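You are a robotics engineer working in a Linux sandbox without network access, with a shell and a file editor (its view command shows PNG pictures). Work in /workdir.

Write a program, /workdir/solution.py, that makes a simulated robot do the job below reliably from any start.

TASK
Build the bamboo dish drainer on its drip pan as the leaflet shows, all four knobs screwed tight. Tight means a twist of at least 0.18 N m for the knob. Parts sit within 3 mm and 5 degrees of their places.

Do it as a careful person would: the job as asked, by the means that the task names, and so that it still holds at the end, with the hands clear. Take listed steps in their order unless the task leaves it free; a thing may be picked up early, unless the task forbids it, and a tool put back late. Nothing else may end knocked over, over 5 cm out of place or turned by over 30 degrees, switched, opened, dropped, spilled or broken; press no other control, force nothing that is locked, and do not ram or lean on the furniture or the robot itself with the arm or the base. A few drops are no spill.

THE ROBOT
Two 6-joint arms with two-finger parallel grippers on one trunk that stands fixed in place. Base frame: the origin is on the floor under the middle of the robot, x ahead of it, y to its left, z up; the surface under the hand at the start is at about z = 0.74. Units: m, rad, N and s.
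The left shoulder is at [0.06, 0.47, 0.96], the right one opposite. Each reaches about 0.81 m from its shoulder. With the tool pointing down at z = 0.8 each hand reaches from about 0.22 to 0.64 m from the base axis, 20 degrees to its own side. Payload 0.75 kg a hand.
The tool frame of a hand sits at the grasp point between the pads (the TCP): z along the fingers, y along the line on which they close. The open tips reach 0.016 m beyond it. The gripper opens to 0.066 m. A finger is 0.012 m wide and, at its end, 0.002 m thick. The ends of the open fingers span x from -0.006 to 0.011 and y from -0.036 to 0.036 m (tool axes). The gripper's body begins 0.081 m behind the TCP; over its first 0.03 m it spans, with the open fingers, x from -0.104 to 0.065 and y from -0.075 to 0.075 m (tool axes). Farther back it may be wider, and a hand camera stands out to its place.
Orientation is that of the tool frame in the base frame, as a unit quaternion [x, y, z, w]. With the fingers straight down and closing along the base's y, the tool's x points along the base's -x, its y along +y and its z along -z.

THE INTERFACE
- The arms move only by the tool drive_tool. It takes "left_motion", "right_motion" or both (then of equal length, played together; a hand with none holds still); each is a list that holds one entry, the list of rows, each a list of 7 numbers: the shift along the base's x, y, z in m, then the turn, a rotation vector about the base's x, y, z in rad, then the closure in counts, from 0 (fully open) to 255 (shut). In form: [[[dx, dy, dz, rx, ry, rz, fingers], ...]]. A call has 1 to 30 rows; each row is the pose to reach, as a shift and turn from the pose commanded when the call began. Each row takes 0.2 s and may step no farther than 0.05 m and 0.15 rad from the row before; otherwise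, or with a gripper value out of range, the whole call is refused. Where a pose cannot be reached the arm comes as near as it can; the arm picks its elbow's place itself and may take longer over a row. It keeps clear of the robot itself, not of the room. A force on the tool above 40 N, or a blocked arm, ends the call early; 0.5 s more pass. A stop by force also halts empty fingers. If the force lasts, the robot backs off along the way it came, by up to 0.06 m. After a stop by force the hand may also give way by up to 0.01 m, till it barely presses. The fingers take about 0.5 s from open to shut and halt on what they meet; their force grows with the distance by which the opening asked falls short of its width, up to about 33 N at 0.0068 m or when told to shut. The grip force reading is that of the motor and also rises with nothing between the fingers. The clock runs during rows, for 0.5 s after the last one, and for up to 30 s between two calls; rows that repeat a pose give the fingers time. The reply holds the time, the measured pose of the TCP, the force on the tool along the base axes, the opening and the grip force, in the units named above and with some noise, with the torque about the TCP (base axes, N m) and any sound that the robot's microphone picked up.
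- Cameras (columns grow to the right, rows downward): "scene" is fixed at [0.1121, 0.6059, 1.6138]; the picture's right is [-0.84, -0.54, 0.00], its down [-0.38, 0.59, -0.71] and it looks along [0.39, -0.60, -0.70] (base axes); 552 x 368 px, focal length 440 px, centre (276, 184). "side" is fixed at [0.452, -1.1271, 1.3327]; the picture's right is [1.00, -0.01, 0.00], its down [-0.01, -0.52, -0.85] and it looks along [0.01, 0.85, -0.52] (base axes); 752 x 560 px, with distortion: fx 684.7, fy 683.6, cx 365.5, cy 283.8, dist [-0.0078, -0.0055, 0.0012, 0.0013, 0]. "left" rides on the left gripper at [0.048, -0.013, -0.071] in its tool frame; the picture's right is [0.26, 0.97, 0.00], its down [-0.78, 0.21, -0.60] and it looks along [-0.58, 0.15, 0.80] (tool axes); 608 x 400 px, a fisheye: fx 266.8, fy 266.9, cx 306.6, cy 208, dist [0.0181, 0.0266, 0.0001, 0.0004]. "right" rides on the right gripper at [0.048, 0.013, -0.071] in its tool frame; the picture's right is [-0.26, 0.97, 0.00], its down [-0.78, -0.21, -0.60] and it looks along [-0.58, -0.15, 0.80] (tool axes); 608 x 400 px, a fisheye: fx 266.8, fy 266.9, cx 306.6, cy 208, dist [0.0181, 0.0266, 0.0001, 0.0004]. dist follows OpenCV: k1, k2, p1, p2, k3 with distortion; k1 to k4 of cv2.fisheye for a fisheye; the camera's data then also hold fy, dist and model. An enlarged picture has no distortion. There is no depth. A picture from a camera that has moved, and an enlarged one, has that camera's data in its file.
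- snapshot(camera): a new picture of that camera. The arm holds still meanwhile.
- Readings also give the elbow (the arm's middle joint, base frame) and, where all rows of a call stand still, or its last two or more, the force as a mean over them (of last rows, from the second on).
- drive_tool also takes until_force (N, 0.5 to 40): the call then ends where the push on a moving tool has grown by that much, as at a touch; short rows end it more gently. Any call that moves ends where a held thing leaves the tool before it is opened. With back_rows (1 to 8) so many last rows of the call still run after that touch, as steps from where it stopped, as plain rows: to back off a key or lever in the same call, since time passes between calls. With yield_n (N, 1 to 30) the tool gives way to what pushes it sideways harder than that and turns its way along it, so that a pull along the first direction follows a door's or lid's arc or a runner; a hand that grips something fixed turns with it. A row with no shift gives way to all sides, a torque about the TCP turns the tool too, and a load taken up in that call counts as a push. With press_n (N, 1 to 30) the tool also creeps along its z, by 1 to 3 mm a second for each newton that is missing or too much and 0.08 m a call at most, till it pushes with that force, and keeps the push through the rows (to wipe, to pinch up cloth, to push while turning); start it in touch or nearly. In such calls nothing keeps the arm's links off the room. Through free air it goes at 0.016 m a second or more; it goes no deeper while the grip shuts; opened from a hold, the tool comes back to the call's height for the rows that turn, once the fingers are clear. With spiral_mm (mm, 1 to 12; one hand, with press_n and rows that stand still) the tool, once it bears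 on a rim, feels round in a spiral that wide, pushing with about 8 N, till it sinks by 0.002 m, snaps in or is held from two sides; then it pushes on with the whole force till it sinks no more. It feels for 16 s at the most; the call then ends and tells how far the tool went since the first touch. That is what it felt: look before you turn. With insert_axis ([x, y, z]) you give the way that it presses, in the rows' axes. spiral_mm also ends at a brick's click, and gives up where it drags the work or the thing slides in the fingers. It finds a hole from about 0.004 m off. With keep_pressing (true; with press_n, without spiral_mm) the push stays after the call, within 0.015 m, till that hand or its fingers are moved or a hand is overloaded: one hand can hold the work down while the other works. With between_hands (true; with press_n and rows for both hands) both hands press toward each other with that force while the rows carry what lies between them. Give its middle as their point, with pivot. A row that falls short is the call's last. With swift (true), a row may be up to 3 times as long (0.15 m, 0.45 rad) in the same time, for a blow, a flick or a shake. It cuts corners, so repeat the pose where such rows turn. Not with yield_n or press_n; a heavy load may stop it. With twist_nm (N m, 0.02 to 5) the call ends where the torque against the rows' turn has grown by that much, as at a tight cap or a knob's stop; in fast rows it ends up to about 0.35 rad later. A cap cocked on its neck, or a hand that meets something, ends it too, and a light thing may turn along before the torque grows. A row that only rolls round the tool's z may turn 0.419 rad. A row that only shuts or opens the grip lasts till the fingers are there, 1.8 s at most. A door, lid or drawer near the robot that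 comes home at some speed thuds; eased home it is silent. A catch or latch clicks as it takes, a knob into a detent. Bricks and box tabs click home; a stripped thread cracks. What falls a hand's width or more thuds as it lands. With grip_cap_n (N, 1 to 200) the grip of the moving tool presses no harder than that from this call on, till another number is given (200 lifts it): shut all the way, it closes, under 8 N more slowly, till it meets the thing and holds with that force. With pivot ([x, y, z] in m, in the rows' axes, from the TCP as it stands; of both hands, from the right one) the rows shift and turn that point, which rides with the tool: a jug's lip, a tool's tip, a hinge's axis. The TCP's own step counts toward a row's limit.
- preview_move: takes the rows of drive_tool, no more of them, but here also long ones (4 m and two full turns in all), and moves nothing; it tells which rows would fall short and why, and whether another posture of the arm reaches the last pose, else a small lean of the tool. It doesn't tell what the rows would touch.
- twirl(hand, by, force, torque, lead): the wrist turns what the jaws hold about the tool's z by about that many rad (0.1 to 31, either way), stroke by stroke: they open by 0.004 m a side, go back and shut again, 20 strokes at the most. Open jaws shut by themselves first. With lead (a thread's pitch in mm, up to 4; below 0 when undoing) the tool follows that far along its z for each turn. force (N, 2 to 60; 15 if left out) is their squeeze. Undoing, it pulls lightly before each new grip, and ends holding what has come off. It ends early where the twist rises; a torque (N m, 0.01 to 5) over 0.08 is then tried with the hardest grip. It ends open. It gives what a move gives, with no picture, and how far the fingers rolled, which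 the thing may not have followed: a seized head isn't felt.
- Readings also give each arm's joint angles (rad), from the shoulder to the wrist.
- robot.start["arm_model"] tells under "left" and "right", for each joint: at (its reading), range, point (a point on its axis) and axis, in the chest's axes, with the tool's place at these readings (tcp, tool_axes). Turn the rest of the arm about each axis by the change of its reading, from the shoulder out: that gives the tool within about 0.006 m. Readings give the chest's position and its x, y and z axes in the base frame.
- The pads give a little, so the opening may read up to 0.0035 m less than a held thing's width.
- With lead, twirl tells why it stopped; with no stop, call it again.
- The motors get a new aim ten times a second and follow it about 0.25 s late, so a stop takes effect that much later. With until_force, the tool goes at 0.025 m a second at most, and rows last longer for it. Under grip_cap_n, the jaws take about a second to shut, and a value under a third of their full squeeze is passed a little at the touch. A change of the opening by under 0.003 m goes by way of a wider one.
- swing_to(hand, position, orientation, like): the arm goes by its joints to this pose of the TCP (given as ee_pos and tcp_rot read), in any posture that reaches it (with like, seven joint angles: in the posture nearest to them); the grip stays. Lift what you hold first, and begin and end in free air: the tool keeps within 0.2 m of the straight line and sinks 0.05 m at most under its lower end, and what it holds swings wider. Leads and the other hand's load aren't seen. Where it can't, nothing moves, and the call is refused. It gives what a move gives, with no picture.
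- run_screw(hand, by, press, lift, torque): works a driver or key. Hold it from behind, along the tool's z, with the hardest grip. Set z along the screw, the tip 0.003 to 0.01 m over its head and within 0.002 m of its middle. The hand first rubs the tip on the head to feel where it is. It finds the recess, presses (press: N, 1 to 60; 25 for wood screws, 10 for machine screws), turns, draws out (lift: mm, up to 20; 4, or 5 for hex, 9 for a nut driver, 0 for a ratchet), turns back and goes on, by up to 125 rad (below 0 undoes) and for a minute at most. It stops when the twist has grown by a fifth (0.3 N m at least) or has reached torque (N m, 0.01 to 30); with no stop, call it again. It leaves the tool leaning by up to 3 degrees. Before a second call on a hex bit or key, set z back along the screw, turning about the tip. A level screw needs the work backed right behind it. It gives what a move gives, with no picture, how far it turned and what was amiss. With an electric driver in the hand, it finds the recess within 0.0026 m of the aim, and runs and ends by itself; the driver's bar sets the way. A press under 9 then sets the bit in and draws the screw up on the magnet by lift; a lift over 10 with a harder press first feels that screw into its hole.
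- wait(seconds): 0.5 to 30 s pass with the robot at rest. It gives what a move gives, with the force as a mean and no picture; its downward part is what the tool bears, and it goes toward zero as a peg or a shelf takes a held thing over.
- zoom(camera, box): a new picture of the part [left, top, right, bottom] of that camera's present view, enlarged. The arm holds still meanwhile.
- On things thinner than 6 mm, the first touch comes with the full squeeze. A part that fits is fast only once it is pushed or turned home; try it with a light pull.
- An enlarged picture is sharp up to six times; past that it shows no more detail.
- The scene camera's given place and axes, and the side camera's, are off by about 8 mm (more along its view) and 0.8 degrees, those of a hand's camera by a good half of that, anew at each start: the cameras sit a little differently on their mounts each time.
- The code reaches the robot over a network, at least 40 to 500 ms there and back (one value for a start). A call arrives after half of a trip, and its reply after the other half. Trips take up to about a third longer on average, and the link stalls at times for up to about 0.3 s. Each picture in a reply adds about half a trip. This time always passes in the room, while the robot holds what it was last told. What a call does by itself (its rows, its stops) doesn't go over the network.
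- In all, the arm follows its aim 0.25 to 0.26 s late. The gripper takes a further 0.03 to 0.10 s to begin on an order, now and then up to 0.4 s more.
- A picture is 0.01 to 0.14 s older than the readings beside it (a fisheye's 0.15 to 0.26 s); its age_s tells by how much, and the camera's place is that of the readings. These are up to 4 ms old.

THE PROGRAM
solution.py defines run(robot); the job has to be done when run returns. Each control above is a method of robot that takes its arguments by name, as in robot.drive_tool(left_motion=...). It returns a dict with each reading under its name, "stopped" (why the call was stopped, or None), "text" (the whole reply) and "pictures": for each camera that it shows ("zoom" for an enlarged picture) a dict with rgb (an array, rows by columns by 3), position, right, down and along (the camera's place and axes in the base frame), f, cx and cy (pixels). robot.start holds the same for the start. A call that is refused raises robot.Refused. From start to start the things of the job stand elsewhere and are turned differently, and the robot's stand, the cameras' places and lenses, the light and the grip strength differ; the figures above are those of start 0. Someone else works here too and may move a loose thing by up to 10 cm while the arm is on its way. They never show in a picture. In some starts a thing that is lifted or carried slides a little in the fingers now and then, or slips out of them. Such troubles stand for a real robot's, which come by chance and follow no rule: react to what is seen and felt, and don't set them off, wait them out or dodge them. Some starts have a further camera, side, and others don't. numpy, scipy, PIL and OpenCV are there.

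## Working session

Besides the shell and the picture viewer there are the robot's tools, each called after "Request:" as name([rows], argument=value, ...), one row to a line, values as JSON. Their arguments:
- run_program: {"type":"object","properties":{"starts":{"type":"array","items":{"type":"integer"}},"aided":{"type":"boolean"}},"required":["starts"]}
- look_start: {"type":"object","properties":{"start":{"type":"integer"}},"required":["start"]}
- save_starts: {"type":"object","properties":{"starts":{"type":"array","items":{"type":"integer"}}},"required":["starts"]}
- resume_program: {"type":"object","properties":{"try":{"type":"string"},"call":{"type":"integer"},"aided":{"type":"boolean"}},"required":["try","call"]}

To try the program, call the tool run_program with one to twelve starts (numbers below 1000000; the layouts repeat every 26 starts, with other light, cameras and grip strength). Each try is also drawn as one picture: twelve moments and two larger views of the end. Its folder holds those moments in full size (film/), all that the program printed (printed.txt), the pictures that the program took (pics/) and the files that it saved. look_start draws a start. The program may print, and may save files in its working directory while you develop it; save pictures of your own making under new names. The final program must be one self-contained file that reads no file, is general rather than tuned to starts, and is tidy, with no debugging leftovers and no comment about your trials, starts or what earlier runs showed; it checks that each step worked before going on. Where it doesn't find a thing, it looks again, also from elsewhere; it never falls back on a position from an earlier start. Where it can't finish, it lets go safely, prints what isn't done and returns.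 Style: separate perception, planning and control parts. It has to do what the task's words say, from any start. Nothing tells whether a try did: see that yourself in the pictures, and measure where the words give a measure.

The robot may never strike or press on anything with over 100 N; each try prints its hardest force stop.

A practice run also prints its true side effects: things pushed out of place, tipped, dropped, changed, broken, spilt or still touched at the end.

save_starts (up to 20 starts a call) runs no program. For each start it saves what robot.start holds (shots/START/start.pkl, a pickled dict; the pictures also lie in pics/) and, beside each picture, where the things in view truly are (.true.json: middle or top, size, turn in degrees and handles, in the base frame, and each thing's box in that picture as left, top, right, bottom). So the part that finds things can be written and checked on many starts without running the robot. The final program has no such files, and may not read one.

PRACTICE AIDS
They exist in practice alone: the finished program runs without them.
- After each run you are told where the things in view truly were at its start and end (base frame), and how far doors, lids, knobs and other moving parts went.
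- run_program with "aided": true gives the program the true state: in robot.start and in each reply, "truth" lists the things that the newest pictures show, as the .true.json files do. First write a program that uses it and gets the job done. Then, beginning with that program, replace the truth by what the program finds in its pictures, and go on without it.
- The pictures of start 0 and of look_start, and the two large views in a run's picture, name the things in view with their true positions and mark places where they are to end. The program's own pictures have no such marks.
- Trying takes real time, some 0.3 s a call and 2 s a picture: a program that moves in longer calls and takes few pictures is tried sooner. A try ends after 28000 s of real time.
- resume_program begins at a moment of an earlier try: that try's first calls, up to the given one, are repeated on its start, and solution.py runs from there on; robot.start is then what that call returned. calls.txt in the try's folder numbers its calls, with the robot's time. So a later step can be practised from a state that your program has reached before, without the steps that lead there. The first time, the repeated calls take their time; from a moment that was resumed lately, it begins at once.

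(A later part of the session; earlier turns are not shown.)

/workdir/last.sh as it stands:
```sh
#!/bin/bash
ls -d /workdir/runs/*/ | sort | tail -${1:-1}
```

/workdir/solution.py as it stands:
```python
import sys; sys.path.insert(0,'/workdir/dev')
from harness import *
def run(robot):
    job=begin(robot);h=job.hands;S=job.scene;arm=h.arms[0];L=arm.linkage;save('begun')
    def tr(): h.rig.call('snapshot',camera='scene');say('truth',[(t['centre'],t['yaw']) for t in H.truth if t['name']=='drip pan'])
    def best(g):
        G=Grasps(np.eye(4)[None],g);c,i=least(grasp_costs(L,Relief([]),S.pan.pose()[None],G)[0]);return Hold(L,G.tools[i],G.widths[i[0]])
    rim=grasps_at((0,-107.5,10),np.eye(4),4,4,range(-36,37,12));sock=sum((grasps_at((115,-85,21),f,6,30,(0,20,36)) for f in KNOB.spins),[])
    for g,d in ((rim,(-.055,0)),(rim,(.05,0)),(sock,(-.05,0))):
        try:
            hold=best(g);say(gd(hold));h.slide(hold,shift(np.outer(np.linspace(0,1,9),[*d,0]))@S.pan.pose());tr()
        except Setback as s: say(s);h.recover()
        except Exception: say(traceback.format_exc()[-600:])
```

```bash
cd /workdir; cut -c1-170 $(./last.sh)log.txt
```

```text
[34] alone 14 0.92
[34] alone 12 0.9127
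[34] calibrated 0.9255
[34] SAVED begun
[34] R2/12
[36]    look pa:89/93 ra:44/92
[41]    closed 0.0028 0.004
[41] SAVED slide
[42]    behind [-7.7 4.4] [9.5 4.9 -0.6] 0.05807 0.0028
[43]    behind [-1.6 3.1] [10.3 4.1 0.6] -0.004434 0.0028
[44]    behind [1.3 -0.8] [2.1 -1.6 -0.1] -0.0728 0.0028
[50]    look pa:305/93 bl:16/86 ra:265/91 fr:94/90 sl:54/100 sl:179/71 kn:33/89 kn:29/100
[50]    pan off [-1.3 -4.0 -0.0 -1.2 0.3 -37.7] turned [-55.0 0.0 0.0 0.0 0.0 0.0]
[50]           ~~^^
  File "solution.py", line 5, in tr
    def tr(): h.rig.call('snapshot',camera='scene');say('truth',[(t['centre'],t['yaw']) for t in H.truth if t['name']=='drip pan'])
              ~~~~~~~~~~^^^^^^^^^^^^^^^^^^^^^^^^^^^
  File "/workdir/dev/lib.py", line 1931, in call
    arm.take_readings(reply)
    ~~~~~~~~~~~~~~~~~^^^^^^^
  File "/workdir/dev/lib.py", line 1779, in take_readings
    tool = pose(Rotation.from_quat(reply[self.name + "_tcp_rot"]).as_matrix(), reply[self.name + "_ee_pos"])
                                   ~~~~~^^^^^^^^^^^^^^^^^^^^^^^^
KeyError: 'right_tcp_rot'

[50] R2/12
[52]    look pa:94/90 bl:15/100 ra:96/72
[56]    closed 0.0028 0.004
[56] SAVED slide
[57]    behind [6.9 -6.5] [-11.1 -5.9 0.7] -0.01164 0.0028
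[58]    behind [0.9 -3.4] [-10.6 -3.0 1.6] 0.0489 0.0028
[59]    behind [0.8 -3.3] [-1.3 1.4 1.8] 0.04042 0.0028
[60]    behind [0.8 -3.3] [3.6 5.9 5.5] 0.004268 0.0028
[66]    look pa:238/89 ra:43/59 fr:21/100
[66]    pan off [-0.7 4.8 -0.1 0.3 0.5 20.4] turned [50.0 0.0 0.0 0.0 0.0 0.0]
[66]           ~~^^
  File "solution.py", line 5, in tr
    def tr(): h.rig.call('snapshot',camera='scene');say('truth',[(t['centre'],t['yaw']) for t in H.truth if t['name']=='drip pan'])
              ~~~~~~~~~~^^^^^^^^^^^^^^^^^^^^^^^^^^^
  File "/workdir/dev/lib.py", line 1931, in call
    arm.take_readings(reply)
    ~~~~~~~~~~~~~~~~~^^^^^^^
  File "/workdir/dev/lib.py", line 1779, in take_readings
    tool = pose(Rotation.from_quat(reply[self.name + "_tcp_rot"]).as_matrix(), reply[self.name + "_ee_pos"])
                                   ~~~~~^^^^^^^^^^^^^^^^^^^^^^^^
KeyError: 'right_tcp_rot'

[66] R115/0
[68]    look pa:132/98
[71]    closed 0.0294 0.03
[71] SAVED slide
[72]    behind [-4.8 3.6] [10.8 3.8 0.0] -0.2294 0.0294
[73]    behind [-1.2 3.1] [10.1 2.6 -0.4] -0.2209 0.0294
[74]    behind [1.1 0.6] [0.9 -0.4 0.8] -0.167 0.0294
[80]    look pa:351/94 bl:12/83 ra:217/99 fr:18/87 sl:36/80
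[80]    pan off [4.6 -5.2 -0.1 -0.1 0.2 -53.4] turned [-50.0 0.0 0.0 0.0 0.0 0.0]
[80]           ~~^^
  File "solution.py", line 5, in tr
    def tr(): h.rig.call('snapshot',camera='scene');say('truth',[(t['centre'],t['yaw']) for t in H.truth if t['name']=='drip pan'])
              ~~~~~~~~~~^^^^^^^^^^^^^^^^^^^^^^^^^^^
  File "/workdir/dev/lib.py", line 1931, in call
    arm.take_readings(reply)
    ~~~~~~~~~~~~~~~~~^^^^^^^
  File "/workdir/dev/lib.py", line 1779, in take_readings
    tool = pose(Rotation.from_quat(reply[self.name + "_tcp_rot"]).as_matrix(), reply[self.name + "_ee_pos"])
                                   ~~~~~^^^^^^^^^^^^^^^^^^^^^^^^
KeyError: 'right_tcp_rot'
```

```bash
cd /workdir && ls && wc -l src/*.py && ls dev && cat build.py
```

```text
__pycache__
build.py
dev
last.sh
layouts.py
mont.py
ov.py
pics
runs
shots
solution.py
src
start0
   152 src/a_geometry.py
   103 src/b_kit.py
   113 src/c_kinematics.py
   755 src/d_perception.py
   166 src/e_space.py
   449 src/f_grasps.py
   191 src/g_control.py
   145 src/h_workshop.py
   236 src/i_handling.py
    89 src/j_job.py
  2399 total
__pycache__
ba1.py
ba2.py
base.py
c1.py
c2.py
c3.py
c4.py
c5.py
chroma.py
col1.py
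d1.py
d2.py
d3.py
d4.py
dims.pkl
e1.py
ed.py
exp.py
fing.py
hand1.py
harness.py
kin1.py
kin2.py
kin3.py
lib.py
maps
mk.sh
mock.py
plot.py
s1.py
s2.py
s3.py
sift1.py
sim.py
t1.py
t2.py
t3.py
t4.py
times.txt
tools.py
vis.py
"""lib.py = all modules with TRACE hooks; with 'final' also solution.py without them."""
import glob,re,sys
text='\n\n'.join(open(f).read().rstrip()+'\n' for f in sorted(glob.glob('/workdir/src/*.py')))
open('/workdir/dev/lib.py','w').write(text+'\n\ndef TRACE(*a): pass\n')
if 'final' in sys.argv:
    out=re.sub(r'^ *TRACE\(.*\n','',text,flags=re.M);assert 'TRACE' not in out;compile(out,'s','exec')
    open('/workdir/solution.py','w').write(out)
```

```bash
cd /workdir && cat src/a_geometry.py src/b_kit.py src/c_kinematics.py
```

```text
"""Builds the bamboo dish drainer on its drip pan with a two-armed robot.

The file has these parts: geometry, the kit, the robot's kinematics, perception
(pictures to poses), planning (poses to grasps and places), control (the arms) and the job.
Lengths are in metres, angles in radians, poses are 4 x 4 matrices.
"""
import itertools
import time
from dataclasses import dataclass
from functools import cached_property

import cv2
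import numpy as np
from scipy.spatial import ConvexHull
from scipy.spatial.distance import cdist
from scipy.spatial.transform import Rotation

# ======================================================================================
# Geometry
# ======================================================================================

X, Y, Z = np.eye(3)
MM = 0.001
TABLE = 0.74


def rotation(vector):
    return Rotation.from_rotvec(np.reshape(vector, (-1, 3))).as_matrix().reshape(np.shape(vector) + (3,))


def rotation_vector(matrix):
    return Rotation.from_matrix(matrix).as_rotvec()


def length(vectors):
    return np.linalg.norm(vectors, axis=-1)


def unit(vectors):
    return vectors / np.maximum(length(vectors), 1e-12)[..., None]


def wrap(angle, period=2 * np.pi):
    return (angle + period / 2) % period - period / 2


def pose(axes=np.eye(3), place=(0.0, 0.0, 0.0)):
    """One pose, or a stack of poses where the arguments are stacks."""
    axes, place = np.asarray(axes), np.asarray(place)
    result = np.zeros(np.broadcast_shapes(axes.shape[:-2], place.shape[:-1]) + (4, 4))
    result[..., :3, :3], result[..., :3, 3], result[..., 3, 3] = axes, place, 1.0
    return result


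def shift(vector):
    return pose(place=vector)


def turn(axis, angle):
    return pose(rotation(np.multiply.outer(angle, axis)))


def inverse(frame):
    back = np.swapaxes(frame[..., :3, :3], -1, -2)
    return pose(back, -(back @ frame[..., :3, 3:])[..., 0])


def transform(frame, points):
    """Points under one pose; a list of points under a stack of poses gives a stack of lists."""
    moved = np.asarray(points) @ np.swapaxes(frame[..., :3, :3], -1, -2)
    return moved + (frame[:3, 3] if frame.ndim == 2 else frame[..., None, :3, 3])


def small_pose(twist):
    return pose(rotation(twist[3:]), twist[:3])


def difference(goal, start):
    """The shift and the rotation vector, in base axes, that lead from start to goal."""
    return np.r_[goal[:3, 3] - start[:3, 3], rotation_vector(goal[:3, :3] @ start[:3, :3].T)]


def displaced(frame, step):
    return pose(rotation(step[3:]) @ frame[:3, :3], frame[:3, 3] + step[:3])


def adjoint(frame):
    """Carries a twist (shift, turn) from a frame's own axes to its parent's."""
    axes = frame[:3, :3]
    result = np.zeros((6, 6))
    result[:3, :3] = result[3:, 3:] = axes
    x, y, z = frame[:3, 3]
    result[:3, 3:] = np.array([[0, -z, y], [z, 0, -x], [-y, x, 0]]) @ axes
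    return result


def heading(frame):
    return np.arctan2(frame[..., 1, 0], frame[..., 0, 0])


def flat_pose(x, y, yaw, z=TABLE):
    x, y, yaw, z = np.broadcast_arrays(x, y, yaw, z)
    return pose(rotation(yaw[..., None] * Z), np.stack([x, y, z], -1))


def aligning(source, target):
    """The least rotation that turns one direction into another."""
    return Rotation.align_vectors([target], [source])[0].as_matrix()


class Solid:
    """A convex solid of one material, given by its corners in millimetres."""

    def __init__(self, corners, material):
        self.corners = np.array(corners, float) * MM
        self.material = material
        self.low, self.high = self.corners.min(0), self.corners.max(0)
        self.middle = self.corners.mean(0)
        self.radius = length(self.corners - self.middle).max()
        hull = ConvexHull(self.corners)
        planes = hull.equations
        face, corner = np.nonzero(hull.neighbors > np.arange(len(planes))[:, None])
        other = hull.neighbors[face, corner]
        sharp = (planes[face, :3] * planes[other, :3]).sum(1) < 1 - 1e-7
        ends = [hull.simplices[face, (corner + k) % 3] for k in (1, 2)]
        self.edges = self.corners[np.stack(ends, 1)[sharp]]
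        self.edge_planes = np.stack([planes[face], planes[other]], 1)[sharp]
        self.planes = planes[np.unique(planes.round(6), axis=0, return_index=True)[1]]


def cloud(solids, spacing):
    """Points spread over solids, about so far apart."""
    lines = [np.linspace(a, b, int(length(a - b) / spacing) + 2) for solid in solids for a, b in (
        solid.edges if len(solid.corners) > 12 else itertools.combinations(solid.corners, 2))]
    points = np.vstack([solid.corners for solid in solids] + lines)
    return points[np.unique((points / spacing).round(), axis=0, return_index=True)[1]]


def box(xs, ys, zs):
    return list(itertools.product(xs, ys, zs))


def lathe(profile, x=0.0, y=0.0, sides=24):
    """Corners of a round solid with the given (radius, height) profile."""
    swell = 2 / (1 + np.cos(np.pi / sides))
    return [(x + swell * r * np.cos(a), y + swell * r * np.sin(a), z)
            for r, z in profile for a in np.arange(sides) * 2 * np.pi / sides]


def rounded_rectangle(half_x, half_y, radius, z):
    return [(sx * (half_x - radius + radius * np.cos(a)), sy * (half_y - radius + radius * np.sin(a)), z)
            for sx in (-1, 1) for sy in (-1, 1) for a in np.linspace(0, np.pi / 2, 5)]
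# ======================================================================================
# The kit. A part's frame lies under its middle, x along its length, z up as built.
# ======================================================================================

SOCKET_X, SOCKET_Y = 115.0, 85.0
PAN_FLOOR = 3.7
POST_TOP, STUD_TOP, BAR_TOP = 88.0, 113.0, 45.0
SLAT_PITCH, SLAT_NOTCH = 30.0, 4.0
RAIL_TOP, TENON, THREAD = 14.0, 13.0, 5.0
LONG_PEG_HOLES = (-78.0, -26.0, 26.0, 78.0)
SHORT_PEG_HOLES = (-65.0, 0.0, 65.0)


class Kind:
    """A kind of part: its solids, and the rolls about its x axis in which it can lie."""

    def __init__(self, name, solids, rolls=(0,), is_round=False):
        self.name, self.solids, self.is_round = name, solids, is_round
        self.material = solids[0].material
        self.corners = np.vstack([solid.corners for solid in solids])
        self.low, self.high = self.corners.min(0), self.corners.max(0)
        self.middle = (self.low + self.high) / 2
        self.bounds = np.array(box(*zip(self.low, self.high)))
        self.cloud = cloud(solids, 0.008)
        self.spins = turn(Z, np.linspace(0, 2 * np.pi, 16 if is_round else 2, endpoint=False))
        self.rests = []
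        for roll in rolls:
            rolled = turn(X, np.radians(roll)) @ shift(-solids[0].middle)
            self.rests.append(shift(-Z * transform(rolled, self.corners)[:, 2].min()) @ rolled)


def pan_solids():
    tray = rounded_rectangle(129, 99, 2, 0) + rounded_rectangle(139.2, 109.2, 13, 12.7)
    return [Solid(tray, "steel")] + [
        Solid(lathe([(15, 3), (15, 24.5), (13.5, 26)], x, y), "steel")
        for x in (-SOCKET_X, SOCKET_X) for y in (-SOCKET_Y, SOCKET_Y)]


def frame_solids():
    solids = [Solid(box((-76, 76), (-6, 6), (31.5, BAR_TOP)), "bamboo")]
    for x in (-SOCKET_Y, SOCKET_Y):
        solids.append(Solid(lathe([(9, 0), (10, 1), (10, POST_TOP)], x), "bamboo"))
        solids.append(Solid(lathe([(2.75, POST_TOP), (2.75, STUD_TOP - 1), (1.8, STUD_TOP)], x, sides=12), "bamboo"))
    for k in range(-3, 3):
        low, high = max(k * SLAT_PITCH + 6.6, -76), min((k + 1) * SLAT_PITCH - 6.6, 76)
        tooth = box((low, high), (-6, 6), (BAR_TOP, 50.8)) + box((low + 1.5, high - 1.5), (-5, 5), (52.3,))
        solids.append(Solid(tooth, "bamboo"))
    return solids


def slat_solids():
    spans = ((-133, -121.6), (-108.4, 108.4), (121.6, 133))
    return [Solid(box((-133, 133), (-6, 6), (SLAT_NOTCH, 15.3)) + box((-132.3, 132.3), (-5.3, 5.3), (16,)), "bamboo")] + [
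        Solid(box((low, high), (-6, 6), (1.5, SLAT_NOTCH)) + box((low + 1.5, high - 1.5), (-5, 5), (0,)), "bamboo")
        for low, high in spans]


def rail_solids(peg_holes):
    holes = [(x, 4.0) for x in peg_holes] + [(-SOCKET_X, 3.4), (SOCKET_X, 3.4)]
    return [Solid(box((-133, 133), (-11, 11), (0, RAIL_TOP)), "rail")] + [
        Solid(lathe([(r, z - 0.02), (r, z + 0.02)], x, sides=16), "hole") for x, r in holes for z in (0, RAIL_TOP)]


def peg_solids(height):
    return [Solid(lathe([(6.5, TENON), (6.5, height - 12), (3, height)]), "bamboo"),
            Solid(lathe([(3, 0), (3.9, 1), (3.9, TENON)], sides=16), "bamboo")]


PAN = Kind("drip pan", pan_solids())
BLOCK = Kind("peg block", [Solid(box((-85, 85), (-40, 40), (0, 20)), "block")])
FRAME = Kind("end frame", frame_solids(), (90,))
SLAT = Kind("slat", slat_solids(), (0, 90, 180))
LONG_RAIL = Kind("four-peg rail", rail_solids(LONG_PEG_HOLES), (0, 90))
SHORT_RAIL = Kind("three-peg rail", rail_solids(SHORT_PEG_HOLES), (0, 90))
KNOB = Kind("knob", [Solid(lathe([(13.9, 0), (13.9, 12), (11.8, 15)]), "knob")], (0, 90), is_round=True)
LONG_PEG = Kind("long peg", peg_solids(113), (90,), is_round=True)
SHORT_PEG = Kind("short peg", peg_solids(78), (90,), is_round=True)
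RAILS, PEGS = (LONG_RAIL, SHORT_RAIL), (LONG_PEG, SHORT_PEG)

LOOSE_KINDS = [PAN, BLOCK, LONG_RAIL, SHORT_RAIL] + 2 * [FRAME] + 5 * [SLAT] + 4 * [KNOB]
PEGS_IN_BLOCK = ([(LONG_PEG, shift(np.array([x, 21, 7]) * MM)) for x in (-63, -21, 21, 63)]
                 + [(SHORT_PEG, shift(np.array([x, -21, 7]) * MM)) for x in (-42, 0, 42)])


class Seat:
    """A part's place on the pan. Its key points meet the bearing parts when it is still entry above that place."""

    def __init__(self, kind, bearer, place, entry, keys=(0,), yaw=0.0):
        self.kind, self.bearer, self.entry = kind, bearer, entry * MM
        self.local = shift(np.array(place) * MM) @ turn(Z, yaw)
        self.keys = np.outer(keys, X) * MM


ENDS, SIDES = (-SOCKET_X, SOCKET_X), (-SOCKET_Y, SOCKET_Y)
DECK = PAN_FLOOR + POST_TOP + RAIL_TOP
LEAFLET = [
    [Seat(FRAME, PAN, (x, 0, PAN_FLOOR), 26 - PAN_FLOOR, SIDES, np.pi / 2) for x in ENDS],
    [Seat(SLAT, FRAME, (0, k * SLAT_PITCH, PAN_FLOOR + BAR_TOP - SLAT_NOTCH), 11.3, ENDS) for k in range(-2, 3)],
    [Seat(kind, FRAME, (0, y, DECK - RAIL_TOP), STUD_TOP - POST_TOP, ENDS) for kind, y in zip((SHORT_RAIL, LONG_RAIL), SIDES)],
    [Seat(KNOB, FRAME, (x, y, DECK), STUD_TOP - POST_TOP - RAIL_TOP) for x in ENDS for y in SIDES],
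    [Seat(LONG_PEG, LONG_RAIL, (x, SOCKET_Y, DECK - TENON), TENON) for x in LONG_PEG_HOLES],
    [Seat(SHORT_PEG, SHORT_RAIL, (x, -SOCKET_Y, DECK - TENON), TENON) for x in SHORT_PEG_HOLES],
]
# ======================================================================================
# The robot's kinematics
# ======================================================================================

UPPER_ARM, FOREARM, WRIST_TO_TOOL = np.array([0.06, 0.0, 0.3]), 0.3, 0.1997
FINGER_TIP, FINGER_MIDDLE, FULL_OPENING = 0.016, 0.0025, 0.066
JOINT_LOW = np.array([-2.0, -1.2, 0.5, -1.9, 0.3, -2.9])
JOINT_HIGH = np.array([2.0, 1.17, 2.7, 1.9, 2.1, 2.9])
CAMERA_MOUNTS = {
    "left": pose(rotation([-0.5438, -0.4183, 1.2639]), [0.0479, -0.0127, -0.0715]),
    "right": pose(rotation([-0.4479, -0.5825, 1.7596]), [0.0480, 0.0127, -0.0708]),
}
FINGER = Solid(box((-2, 7), (0, 2), (16,)) + box((-25, 30), (3, 24), (-42,)) + box((-17, 22), (4, 25), (-75,)), "robot")
HAND = [Solid(corners, "robot") for corners in (
    box((-20, 22), (-75, 75), (-97, -74)), box((20, 65), (-24, 24), (-96, -73)),
    box((-118, -40), (-25, 25), (-138, -95)), box((-40, 25), (-27, 27), (-222, -86)))]
LINK = Solid(box((-28, 28), (-32, 32), (-20, 320)), "robot")


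class Linkage:
    """An arm's geometry, with the errors of its readings as far as they have been learnt.

    The errors are six joint offsets, a twist of the shoulder and a twist of the camera's mount.
    """

    SPREAD = np.r_[0.015, 0.02, 0.02, 0.04, 0.04, 0.06, [0.004] * 3, 0.004, 0.004, 1e-4, [0.005] * 3, [0.006] * 3]

    def __init__(self, name, shoulder):
        self.name, self.shoulder = name, np.array(shoulder)
        self.side = np.sign(shoulder[1])
        self.errors = np.zeros(18)
        self.slots = None
        self.joints, self.gap = np.zeros(6), FULL_OPENING

    @staticmethod
    def chain(base, joints):
        """The frames of the six joints and of the tool, for a posture or a stack of them."""
        turns = rotation(np.array([Z, Y, Y, Z, Y, Z]) * joints[..., None])
        links = np.moveaxis(pose(turns, [0 * Z, 0 * Z, UPPER_ARM, FOREARM * Z, 0 * Z, 0 * Z]), -3, 0)
        return np.stack(list(itertools.accumulate([base, *links, shift(WRIST_TO_TOOL * Z)], np.matmul))[1:], -3)

    @staticmethod
    def axes(frames):
        return frames[np.arange(6), :3, [2, 1, 1, 2, 1, 2]]

    @staticmethod
    def angles(base, tools):
        """Joint angles, elbow up, for a tool pose or a stack of them; beyond reach the elbow is straight."""
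        local = inverse(base) @ tools
        wrist = local[..., :3, 3] - WRIST_TO_TOOL * local[..., :3, 2]
        upper, crook = length(UPPER_ARM), np.arctan2(UPPER_ARM[0], UPPER_ARM[2])
        bend = np.arccos(np.clip((length(wrist) ** 2 - upper ** 2 - FOREARM ** 2) / (2 * upper * FOREARM), -1, 1))
        waist = np.arctan2(wrist[..., 1], wrist[..., 0])
        lean = (np.arctan2(length(wrist[..., :2]), wrist[..., 2])
                - np.arctan2(FOREARM * np.sin(bend), upper + FOREARM * np.cos(bend)))
        cw, sw, cp, sp = np.cos(waist), np.sin(waist), np.cos(lean + bend), np.sin(lean + bend)
        forearm = np.stack([cw * cp, sw * cp, -sp, -sw, cw, 0 * cw, cw * sp, sw * sp, cp], -1)
        m = forearm.reshape(waist.shape + (3, 3)) @ local[..., :3, :3]
        return np.stack([waist, lean - crook, bend + crook, np.arctan2(m[..., 1, 2], m[..., 0, 2]),
                         np.arccos(np.clip(m[..., 2, 2], -1, 1)), np.arctan2(m[..., 2, 1], -m[..., 2, 0])], -1)

    def read_pose(self, joints):
        """The tool pose as the robot itself reckons it."""
        return self.chain(shift(self.shoulder), joints)[..., -1, :, :]

    def read_joints(self, tool):
        return self.angles(shift(self.shoulder), tool)

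    def base(self):
        return shift(self.shoulder) @ small_pose(self.errors[6:12])

    def mount(self):
        return CAMERA_MOUNTS[self.name] @ small_pose(self.errors[12:])

    def frames(self, joints=None):
        return self.chain(self.base(), (self.joints if joints is None else joints) + self.errors[:6])

    def pose(self, joints=None):
        """The true tool pose."""
        return self.frames(joints)[..., -1, :, :]

    def solve(self, tools):
        """The joint readings at which the tool truly has these poses."""
        return self.angles(self.base(), tools) - self.errors[:6]

    def slack(self, tools):
        """How far the joints stay within their working range; below zero a pose is out of reach."""
        joints = self.solve(tools)
        return np.minimum(joints - JOINT_LOW, JOINT_HIGH - joints).min(-1)

    def jacobian(self, joints):
        frames = self.frames(joints)
        axes = self.axes(frames)
        return np.vstack([np.cross(axes, frames[-1, :3, 3] - frames[:6, :3, 3]).T, axes.T])

    def twists(self, size, joints=None):
        """How the tool moves, as a twist in the base frame, with each of the estimator's unknowns."""
        frames = self.frames(joints)
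        axes = self.axes(frames)
        result = np.zeros((6, size))
        result[:, self.slots[:6]] = np.vstack([np.cross(frames[:6, :3, 3], axes).T, axes.T])
        result[:, self.slots[6:12]] = adjoint(self.base())
        return result

    def solids(self, joints, gap, fingers_only=False):
        """The arm as a list of (solid, pose)."""
        frames = self.frames(joints)
        finger = shift(Y * gap / 2)
        mirror = shift(2 * FINGER_MIDDLE * X) @ turn(Z, np.pi)
        result = [(FINGER, frames[-1] @ finger), (FINGER, frames[-1] @ mirror @ finger)]
        if not fingers_only:
            result += [(solid, frames[-1]) for solid in HAND] + [(LINK, frames[2]), (LINK, frames[1])]
        return result
```

```bash
cd /workdir && sed -n 1,400p src/d_perception.py
```

```text
# ======================================================================================
# Perception: colours
# ======================================================================================

# Colours are (lightness, red - green, green - blue) in a picture scaled so that the table
# has TABLE_RGB. Each material has a few shades, each followed by its spread.
TABLE_RGB = np.array([130.0, 112.0, 94.0])
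PALETTE = {
    "table": [(135, 19, 18, 22, 4, 4), (100, 17, 17, 18, 4, 4), (62, 12, 13, 16, 3.5, 4)],
    "bamboo": [(195, 35, 62, 35, 8, 9), (135, 31, 56, 30, 6, 9), (80, 24, 48, 22, 6, 9), (180, 10, 52, 30, 12, 9)],
    "rail": [(120, 42, 26, 24, 6, 7), (88, 44, 36, 20, 7, 8), (48, 30, 28, 14, 6, 7)],
    "knob": [(80, 23, 14, 14, 3.5, 4.5), (50, 24, 17, 14, 3.5, 5), (27, 18, 14, 10, 3.5, 5)],
    "block": [(148, 53, 49, 25, 6, 7), (80, 40, 48, 20, 5, 7)],
    "steel": [(170, 0, -3, 40, 6, 8), (95, 0, 2, 28, 5, 6)],
    "hole": [(24, 18, 11, 14, 5, 5), (55, 27, 18, 14, 5, 6)],
    "robot": [(12, 1, 2, 12, 3, 5), (22, 6, 9, 10, 3, 4)],
}
MATERIALS = list(PALETTE)
SHADES = np.array([shade for shades in PALETTE.values() for shade in shades], np.float32)
FIRST_SHADES = np.cumsum([0] + [len(shades) for shades in PALETTE.values()])[:-1]
TYPICAL = np.array([(110, 18, 18), (140, 32, 56), (100, 44, 30), (50, 24, 17), (140, 53, 49), (120, 1, 1),
                    (35, 20, 14), (15, 1, 3)], np.float32)
CONTRAST_SCALE = np.array([40, 7, 8], np.float32)
FEATURES = np.array([[0.5, 0.5, 0], [1, -1, 0], [0, 1, -1]])
ROBOT = MATERIALS.index("robot")


def likeness(colours):
    """For a list of colours, how well each material fits, from 0 to 1."""
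    weights = SHADES[:, 3:] ** -2
    misfit = (colours ** 2 @ weights.T - 2 * colours @ (SHADES[:, :3] * weights).T
              + (SHADES[:, :3] ** 2 * weights).sum(1))
    return (1 + np.minimum.reduceat(misfit, FIRST_SHADES, axis=1) / 6) ** -4


def sample(image, pixels):
    """Bilinear samples of an image at a two-dimensional array of pixels."""
    return cv2.remap(image, pixels.astype(np.float32), None, cv2.INTER_LINEAR, borderMode=cv2.BORDER_REPLICATE)


def table_colour(views):
    """The commonest bright colour where these views meet the table's plane."""
    colours = []
    for view in views:
        pixels = np.mgrid[6:view.size[0]:16, 6:view.size[1]:16].reshape(2, -1).T
        camera = view.pose()
        rays = view.rays(pixels, camera)
        points = camera[:3, 3] + rays * (TABLE - camera[2, 3]) / np.minimum(rays[:, 2:], -1e-6)
        pixels = pixels[(abs(points[:, 0] - 0.56) < 0.22) & (abs(points[:, 1]) < 0.6)]
        colours.append(view.rgb[pixels[:, 1], pixels[:, 0]])
    colours = np.vstack(colours)
    keys = np.log(colours + 4) @ FEATURES.T / (0.3, 0.025, 0.03)
    bright = keys[:, 0] > np.percentile(keys[:, 0], 90) - 3.5
    colours, keys = colours[bright], keys[bright]
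    seeds = keys[::len(keys) // 200 + 1]
    apart = length(keys - seeds[:, None])
    return np.median(colours[apart[np.exp(-apart ** 2 / 2).sum(1).argmax()] < 2], axis=0)


# ======================================================================================
# Perception: outlines in one picture
# ======================================================================================

class View:
    """An enlarged, hence undistorted, picture from a hand's camera."""

    PLAY = np.r_[[0.0003] * 3, [0.001] * 3]

    def __init__(self, picture, linkage, other):
        self.linkage, self.gap = linkage, linkage.gap
        self.other, self.other_posture = other, (other.joints.copy(), other.gap)
        left, _, right = np.linalg.svd(np.array([picture["right"], picture["down"], picture["along"]]).T)
        camera = pose(left @ right, picture["position"])
        self.joints = linkage.read_joints(camera @ inverse(CAMERA_MOUNTS[linkage.name]))
        self.focal, self.centre = picture["f"], np.array([picture["cx"], picture["cy"]]) - 0.5
        self.rgb = cv2.GaussianBlur(np.asarray(picture["rgb"], np.float32), (0, 0), 0.7)
        self.size = np.array(self.rgb.shape[1::-1])
        self.colours = None
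        self.play = np.zeros(6)

    def balance(self, table_rgb):
        self.colours = cv2.transform(self.rgb, FEATURES * (TABLE_RGB / table_rgb))
        self.rgb = None

    def pose(self):
        return self.linkage.pose(self.joints) @ small_pose(self.play) @ self.linkage.mount()

    def project(self, points, camera):
        """Pixels and depths of points in the base frame."""
        local = transform(inverse(camera), points)
        return self.focal * local[..., :2] / np.maximum(local[..., 2:], 1e-3) + self.centre, local[..., 2]

    def rays(self, pixels, camera):
        return np.c_[(pixels - self.centre) / self.focal, np.ones(len(pixels))] @ camera[:3, :3].T

    def contains(self, pixels, margin=4):
        return ((pixels > margin) & (pixels < self.size - 1 - margin)).all(-1)

    def robot_solids(self):
        return self.linkage.solids(self.joints, self.gap, True) + self.other.solids(*self.other_posture)


def cast(solids, eye, rays):
    """The depth and the material at which each ray first meets one of the (solid, pose) pairs."""
    depth, material = np.full(len(rays), np.inf), np.zeros(len(rays), int)
    directions = unit(rays)
    for solid, frame in solids:
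        towards = transform(frame, solid.middle) - eye
        spare = towards @ towards - solid.radius ** 2
        near = np.flatnonzero(directions @ towards > np.sqrt(spare)) if spare > 0 else np.arange(len(rays))
        if not len(near):
            continue
        normals = solid.planes[:, :3] @ frame[:3, :3].T
        rate = normals @ rays[near].T + 1e-12
        reach = -(normals @ (eye - frame[:3, 3]) + solid.planes[:, 3])[:, None] / rate
        enter = np.where(rate < 0, reach, -np.inf).max(0)
        hit = (enter > 0) & (enter < np.where(rate > 0, reach, np.inf).min(0)) & (enter < depth[near])
        depth[near[hit]], material[near[hit]] = enter[hit], MATERIALS.index(solid.material)
    return depth, material


def silhouette(solid, eye, spacing):
    """Points on a solid's outline, spacing radians apart as seen from the eye, with outward normals."""
    sides = solid.edge_planes[..., :3] @ eye + solid.edge_planes[..., 3]
    edges = solid.edges[sides[:, 0] * sides[:, 1] < 0]
    first, second = unit(edges[:, 0] - eye), unit(edges[:, 1] - eye)
    spans = length(first - second) / spacing
    ends = np.cumsum(spans)
    marks = np.arange(0.5, spans.sum())
    edge = np.searchsorted(ends, marks)
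    share = ((ends[edge] - marks) / spans[edge])[:, None]
    weights = np.stack([share, 1 - share], 1) / length(edges[edge] - eye)[..., None]
    normals = unit(np.cross(first[edge], second[edge]))
    return (edges[edge] * weights).sum(1) / weights.sum(1), -normals * np.sign(normals @ (solid.middle - eye))[:, None]


class Outline:
    """Points where the outlines of parts should show in a view, and the edges found near them."""

    def __init__(self, view, parts, scenery):
        self.view, self.parts = view, parts
        camera = view.pose()
        eye = camera[:3, 3]
        rows = [np.zeros((0, 8))]
        for index, part in enumerate(parts):
            frame = part.pose()
            pixels, depth = view.project(transform(frame, part.kind.bounds), camera)
            if (depth < 0.02).all() or (pixels.max(0) < 0).any() or (pixels.min(0) > view.size).any():
                continue
            for solid in part.kind.solids:
                spacing = (2.5 if solid.radius < 0.02 else 5.0) / view.focal
                points, normals = silhouette(solid, transform(inverse(frame), eye), spacing)
                tags = np.full((len(points), 2), (index, MATERIALS.index(solid.material)))
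                rows.append(np.hstack([points, normals, tags]))
        self.rows = np.vstack(rows)
        self.locate()
        rays = view.rays(self.pixels, camera) * self.depth[:, None]
        grazing = (unit(rays)[:, 2] > -0.3) & (length(rays) > 0.17)
        self.keep((self.depth > 0.02) & view.contains(self.pixels) & ~grazing)
        probes = np.vstack([self.pixels - 1.5 * self.normals, self.pixels + 2.5 * self.normals])
        depths, materials = cast(scenery + view.robot_solids(), eye, view.rays(probes, camera))
        (inner_depth, outer_depth), (inner, outer) = depths.reshape(2, -1), materials.reshape(2, -1)
        self.rows = np.c_[self.rows, outer]
        self.keep((inner == self.inside) & (abs(inner_depth - self.depth) < 0.012)
                  & (outer != inner) & (outer != ROBOT) & (outer_depth > self.depth - 0.006))
        self.edges = self.strength = self.hidden = self.matched = None

    def keep(self, chosen):
        self.rows = self.rows[chosen]
        self.locate()

    def locate(self):
        """Projects the points by the present estimate; levers tell how a twist moves them across the outline."""
        camera = self.view.pose()
        self.owner, self.inside = self.rows[:, 6].astype(int), self.rows[:, 7].astype(int)
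        frames = np.array([part.pose() for part in self.parts]).reshape(-1, 4, 4)[self.owner]
        points = (frames[:, :3, :3] @ self.rows[:, :3, None])[..., 0] + frames[:, :3, 3]
        self.normals = unit((frames[:, :3, :3] @ self.rows[:, 3:6, None])[..., 0] @ camera[:3, :2])
        self.pixels, self.depth = self.view.project(points, camera)
        slope = ((self.pixels - self.view.centre) * self.normals).sum(1)
        gradient = np.c_[self.normals * self.view.focal, -slope] @ camera[:3, :3].T / self.depth[:, None]
        self.levers = np.c_[gradient, np.cross(points, gradient)]
        self.groups = [(self.parts[index], np.flatnonzero(self.owner == index)) for index in np.unique(self.owner)]

    def search(self, reach):
        """Finds, up to reach pixels across the outline, the three best edges of the right colours."""
        steps = np.arange(-int(reach.max()) - 4, int(reach.max()) + 5.0)
        lines = self.pixels[:, None] + steps[:, None] * self.normals[:, None]
        along = self.normals[:, None, ::-1] * (1.5, -1.5)
        colours = sum(sample(self.view.colours, lines + k * along) for k in (-1, 0, 1)) / 3
        outside = self.rows[:, 8].astype(int)
        contrast = TYPICAL[self.inside] - TYPICAL[outside]
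        key = contrast / CONTRAST_SCALE ** 2
        signal = (colours @ (key / (key * contrast).sum(1)[:, None])[..., None])[..., 0]
        slope = signal[:, :-2] - signal[:, 2:]
        before, here, after = slope[:, 2:-4], slope[:, 3:-3], slope[:, 4:-2]
        drop = (signal[:, 1:-7] + signal[:, 2:-6] - signal[:, 6:-2] - signal[:, 7:-1]) / 2
        row, column = np.nonzero((here >= before) & (here > after) & (drop > 0.22) & (here > 0.1)
                                 & (abs(steps[4:-4]) <= reach[:, None]) & self.view.contains(lines[:, 4:-4], 2))
        rivals = np.tile(np.isin(MATERIALS, ("table", "steel", "robot", "bamboo")), (len(row), 1))
        count = np.arange(len(row))
        rivals[count, outside[row]], rivals[count, self.inside[row]] = True, False
        shares = []
        for first in (1, 6):
            fits = likeness((colours[row, column + first] + colours[row, column + first + 1]) / 2)
            own = fits[count, self.inside[row]]
            shares.append(own / (own + (fits * rivals).max(1) + 1e-4))
        strength = np.zeros(here.shape)
        strength[row, column] = (np.minimum(drop[row, column] / 0.7, 1) * shares[0] * (1 - shares[1])
                                 * (fits.argmax(1) != ROBOT))
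        offsets = steps[4:-4] + 0.5 * (before - after) / np.minimum(before - 2 * here + after, -1e-6)
        best = np.argsort(-strength / (1 + (steps[4:-4] / reach[:, None]) ** 2), axis=1)[:, :3]
        self.strength = np.take_along_axis(strength * (strength > 0.2), best, 1)
        self.edges = self.pixels[:, None] + np.take_along_axis(offsets, best, 1)[..., None] * self.normals[:, None]
        beside = colours[:, len(steps) // 2 + np.array([-2, 3])].reshape(-1, 3)
        self.hidden = (likeness(beside).argmax(1) == ROBOT).reshape(-1, 2).any(1)

    def noise(self):
        """The pixels by which an edge may miss a rightly placed outline."""
        return np.hypot(0.5, 0.00025 * self.view.focal / self.depth)

    def residuals(self, scale):
        """For each point, the way to its likeliest edge in pixels, and a weight that discounts strays."""
        offsets = ((self.edges - self.pixels[:, None]) * self.normals[:, None]).sum(2)
        weights = self.strength / (1 + (offsets / scale[:, None]) ** 2) ** 2
        chosen = np.arange(len(offsets)), weights.argmax(1)
        self.matched = (self.strength[chosen] > 0) & (abs(offsets[chosen]) < 3 * self.noise())
        return offsets[chosen], weights[chosen]

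    def telling(self):
        """How much each point counts as evidence. A knob's edge is easily lost in its own shadow on a rail."""
        faint = (self.inside == MATERIALS.index("knob")) & (self.rows[:, 8] == MATERIALS.index("rail"))
        return np.where(faint & ~self.matched, 0.25, 1.0) * ~self.hidden


@dataclass
class Evidence:
    """How many outline points of a part should have shown, and the share that did."""
    points: int = 0
    share: float = 0.0

    @property
    def confirms(self):
        return self.points >= 12 and self.share >= 0.5

    @property
    def refutes(self):
        return self.points >= 12 and self.share < 0.3


def weigh_evidence(part, outlines):
    """The few points that alone fix a direction, such as a slat's ends, count for more."""
    rows = [np.c_[outline.levers[:, :3], outline.matched, outline.telling()][group]
            for outline in outlines for owner, group in outline.groups if owner is part]
    rows = np.vstack(rows + [np.zeros((0, 5))])
    ways, matched, telling = unit(rows[:, :3]), rows[:, 3], rows[:, 4]
    if not telling.any():
        return Evidence()
    weights = (ways @ np.linalg.inv(ways.T @ ways / len(ways) + 0.1 * np.eye(3)) * ways).sum(1)
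    return Evidence(int(telling.sum()), np.average(matched, weights=weights * telling))


def pooled(items):
    points = sum(item.points for item in items)
    return Evidence(points, sum(item.points * item.share for item in items) / max(points, 1))


# ======================================================================================
# Perception: the estimate of the whole scene
# ======================================================================================

class Part:
    """A thing of the kit. It rides on its parent: the pan, the block, a hand, or None for the table."""

    def __init__(self, kind, parent=None, local=None):
        self.kind, self.parent, self.local = kind, parent, local
        self.slots = self.seat = self.last_place = None
        self.tight = False

    def __str__(self):
        return self.kind.name

    def root(self):
        return self.parent.root() if isinstance(self.parent, Part) else self

    @property
    def located(self):
        return self.local is not None and self.root().local is not None

    def pose(self):
        return self.local if self.parent is None else self.parent.pose() @ self.local

    def middle(self):
        return transform(self.pose(), self.kind.middle)

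    def twists(self, size):
        result = np.zeros((6, size)) if self.parent is None else self.parent.twists(size)
        result[:, self.slots] = adjoint(self.pose())
        return result


def lying(shift_spread, turn_spread):
    """The spread of a part that lies flat on something level."""
    return np.array([shift_spread, shift_spread, 0.0001, 0.0007, 0.0007, turn_spread])


class Scene:
    """A Kalman filter over the arms' errors and the parts' poses, fed with outlines."""

    def __init__(self, linkages):
        self.linkages = linkages
        self.parts = [Part(kind) for kind in LOOSE_KINDS]
        self.pan, self.block = self.parts[:2]
        self.parts += [Part(kind, self.block, local) for kind, local in PEGS_IN_BLOCK]
        size = 0
        for thing in self.linkages + self.parts:
            count = 6 if isinstance(thing, Part) else 18
            thing.slots, size = np.arange(size, size + count), size + count
        self.covariance = np.zeros((size, size))
        self.start_afresh()
        self.fixtures, self.table = [], None

    def other(self, linkage):
        return self.linkages[linkage is self.linkages[0]]

    def start_afresh(self):
        """Keeps the estimate, but forgets how well it is known."""
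        self.covariance[:] = 0
        for linkage in self.linkages:
            self.covariance[linkage.slots, linkage.slots] = Linkage.SPREAD ** 2
        for part in self.parts:
            if part.parent is self.block:
                self.covariance[part.slots, part.slots] = np.array([3e-4, 3e-4, 2e-4, 0.01, 0.01, 0]) ** 2
            elif part.located:
                self.loosen(part, lying(0.02, 0.1))

    def located(self):
        return [part for part in self.parts if part.located]

    def lying(self):
        return [part for part in self.located() if part.parent is None]

    def group(self, bearer):
        """A part and what rides on it."""
        return [part for part in self.parts if bearer in (part, part.parent)]

    def solids(self, without=()):
        frames = {part: part.pose() for part in self.located() if part not in without}
        return [(solid, frame) for part, frame in frames.items() for solid in part.kind.solids]

    def save(self):
        return (self.covariance.copy(), [linkage.errors.copy() for linkage in self.linkages],
                [(part.parent, part.local, part.seat) for part in self.parts])

    def restore(self, saved):
        self.covariance = saved[0].copy()
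        for linkage, errors in zip(self.linkages, saved[1]):
            linkage.errors = errors.copy()
        for part, state in zip(self.parts, saved[2]):
            part.parent, part.local, part.seat = state

    def put(self, part, parent, frame, spread, about=None, seat=None):
        """Takes a part to be at this pose in the base frame, give or take the spread."""
        part.parent, part.seat = parent, seat
        part.local = frame if parent is None else inverse(parent.pose()) @ frame
        self.covariance[part.slots, :] = self.covariance[:, part.slots] = 0
        self.loosen(part, spread, about)

    def loosen(self, part, spread, about=None):
        """Allows that a part has moved by the spread: a twist in the frame about, or in base axes."""
        about = shift(part.middle()) if about is None else about
        carry = adjoint(inverse(part.pose()) @ about) * spread
        self.covariance[np.ix_(part.slots, part.slots)] += carry @ carry.T

    def sway(self, angle):
        """Allows that the frames have leant in their sockets, and the rest of the rack with them."""
        together = np.zeros(len(self.covariance))
        for part in self.parts:
            if part.seat:
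                twist = np.r_[0, 0, 0, Y] if part.kind is FRAME else np.r_[min(part.local[2, 3], 0.1) * X, 0, 0, 0]
                together[part.slots] = adjoint(inverse(part.local)) @ twist * angle
                self.loosen(part, np.r_[[0.02] * 3, 0.15, 0.3, 0.15] * angle, self.pan.pose() @ shift(part.local[:3, 3]))
        self.covariance += np.outer(together, together)

    def lose(self, part):
        part.last_place = part.middle()
        part.parent = part.local = part.seat = None
        part.tight = False

    def doubt(self, part, points, other=None):
        """The greatest standard deviation of a part's points, relative to another thing or the table."""
        size = len(self.covariance)
        twists = part.twists(size) - (0 if other is None else other.twists(size))
        moves = [adjoint(shift(-point))[:3] @ twists for point in transform(part.pose(), points)]
        return max(np.sqrt(np.linalg.eigvalsh(move @ self.covariance @ move.T)[-1]) for move in moves)

    def relative_twists(self, outline, play_slots, size):
        """How each part of an outline moves against the camera with each unknown."""
        view = outline.view
        camera = view.linkage.twists(size, view.joints)
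```

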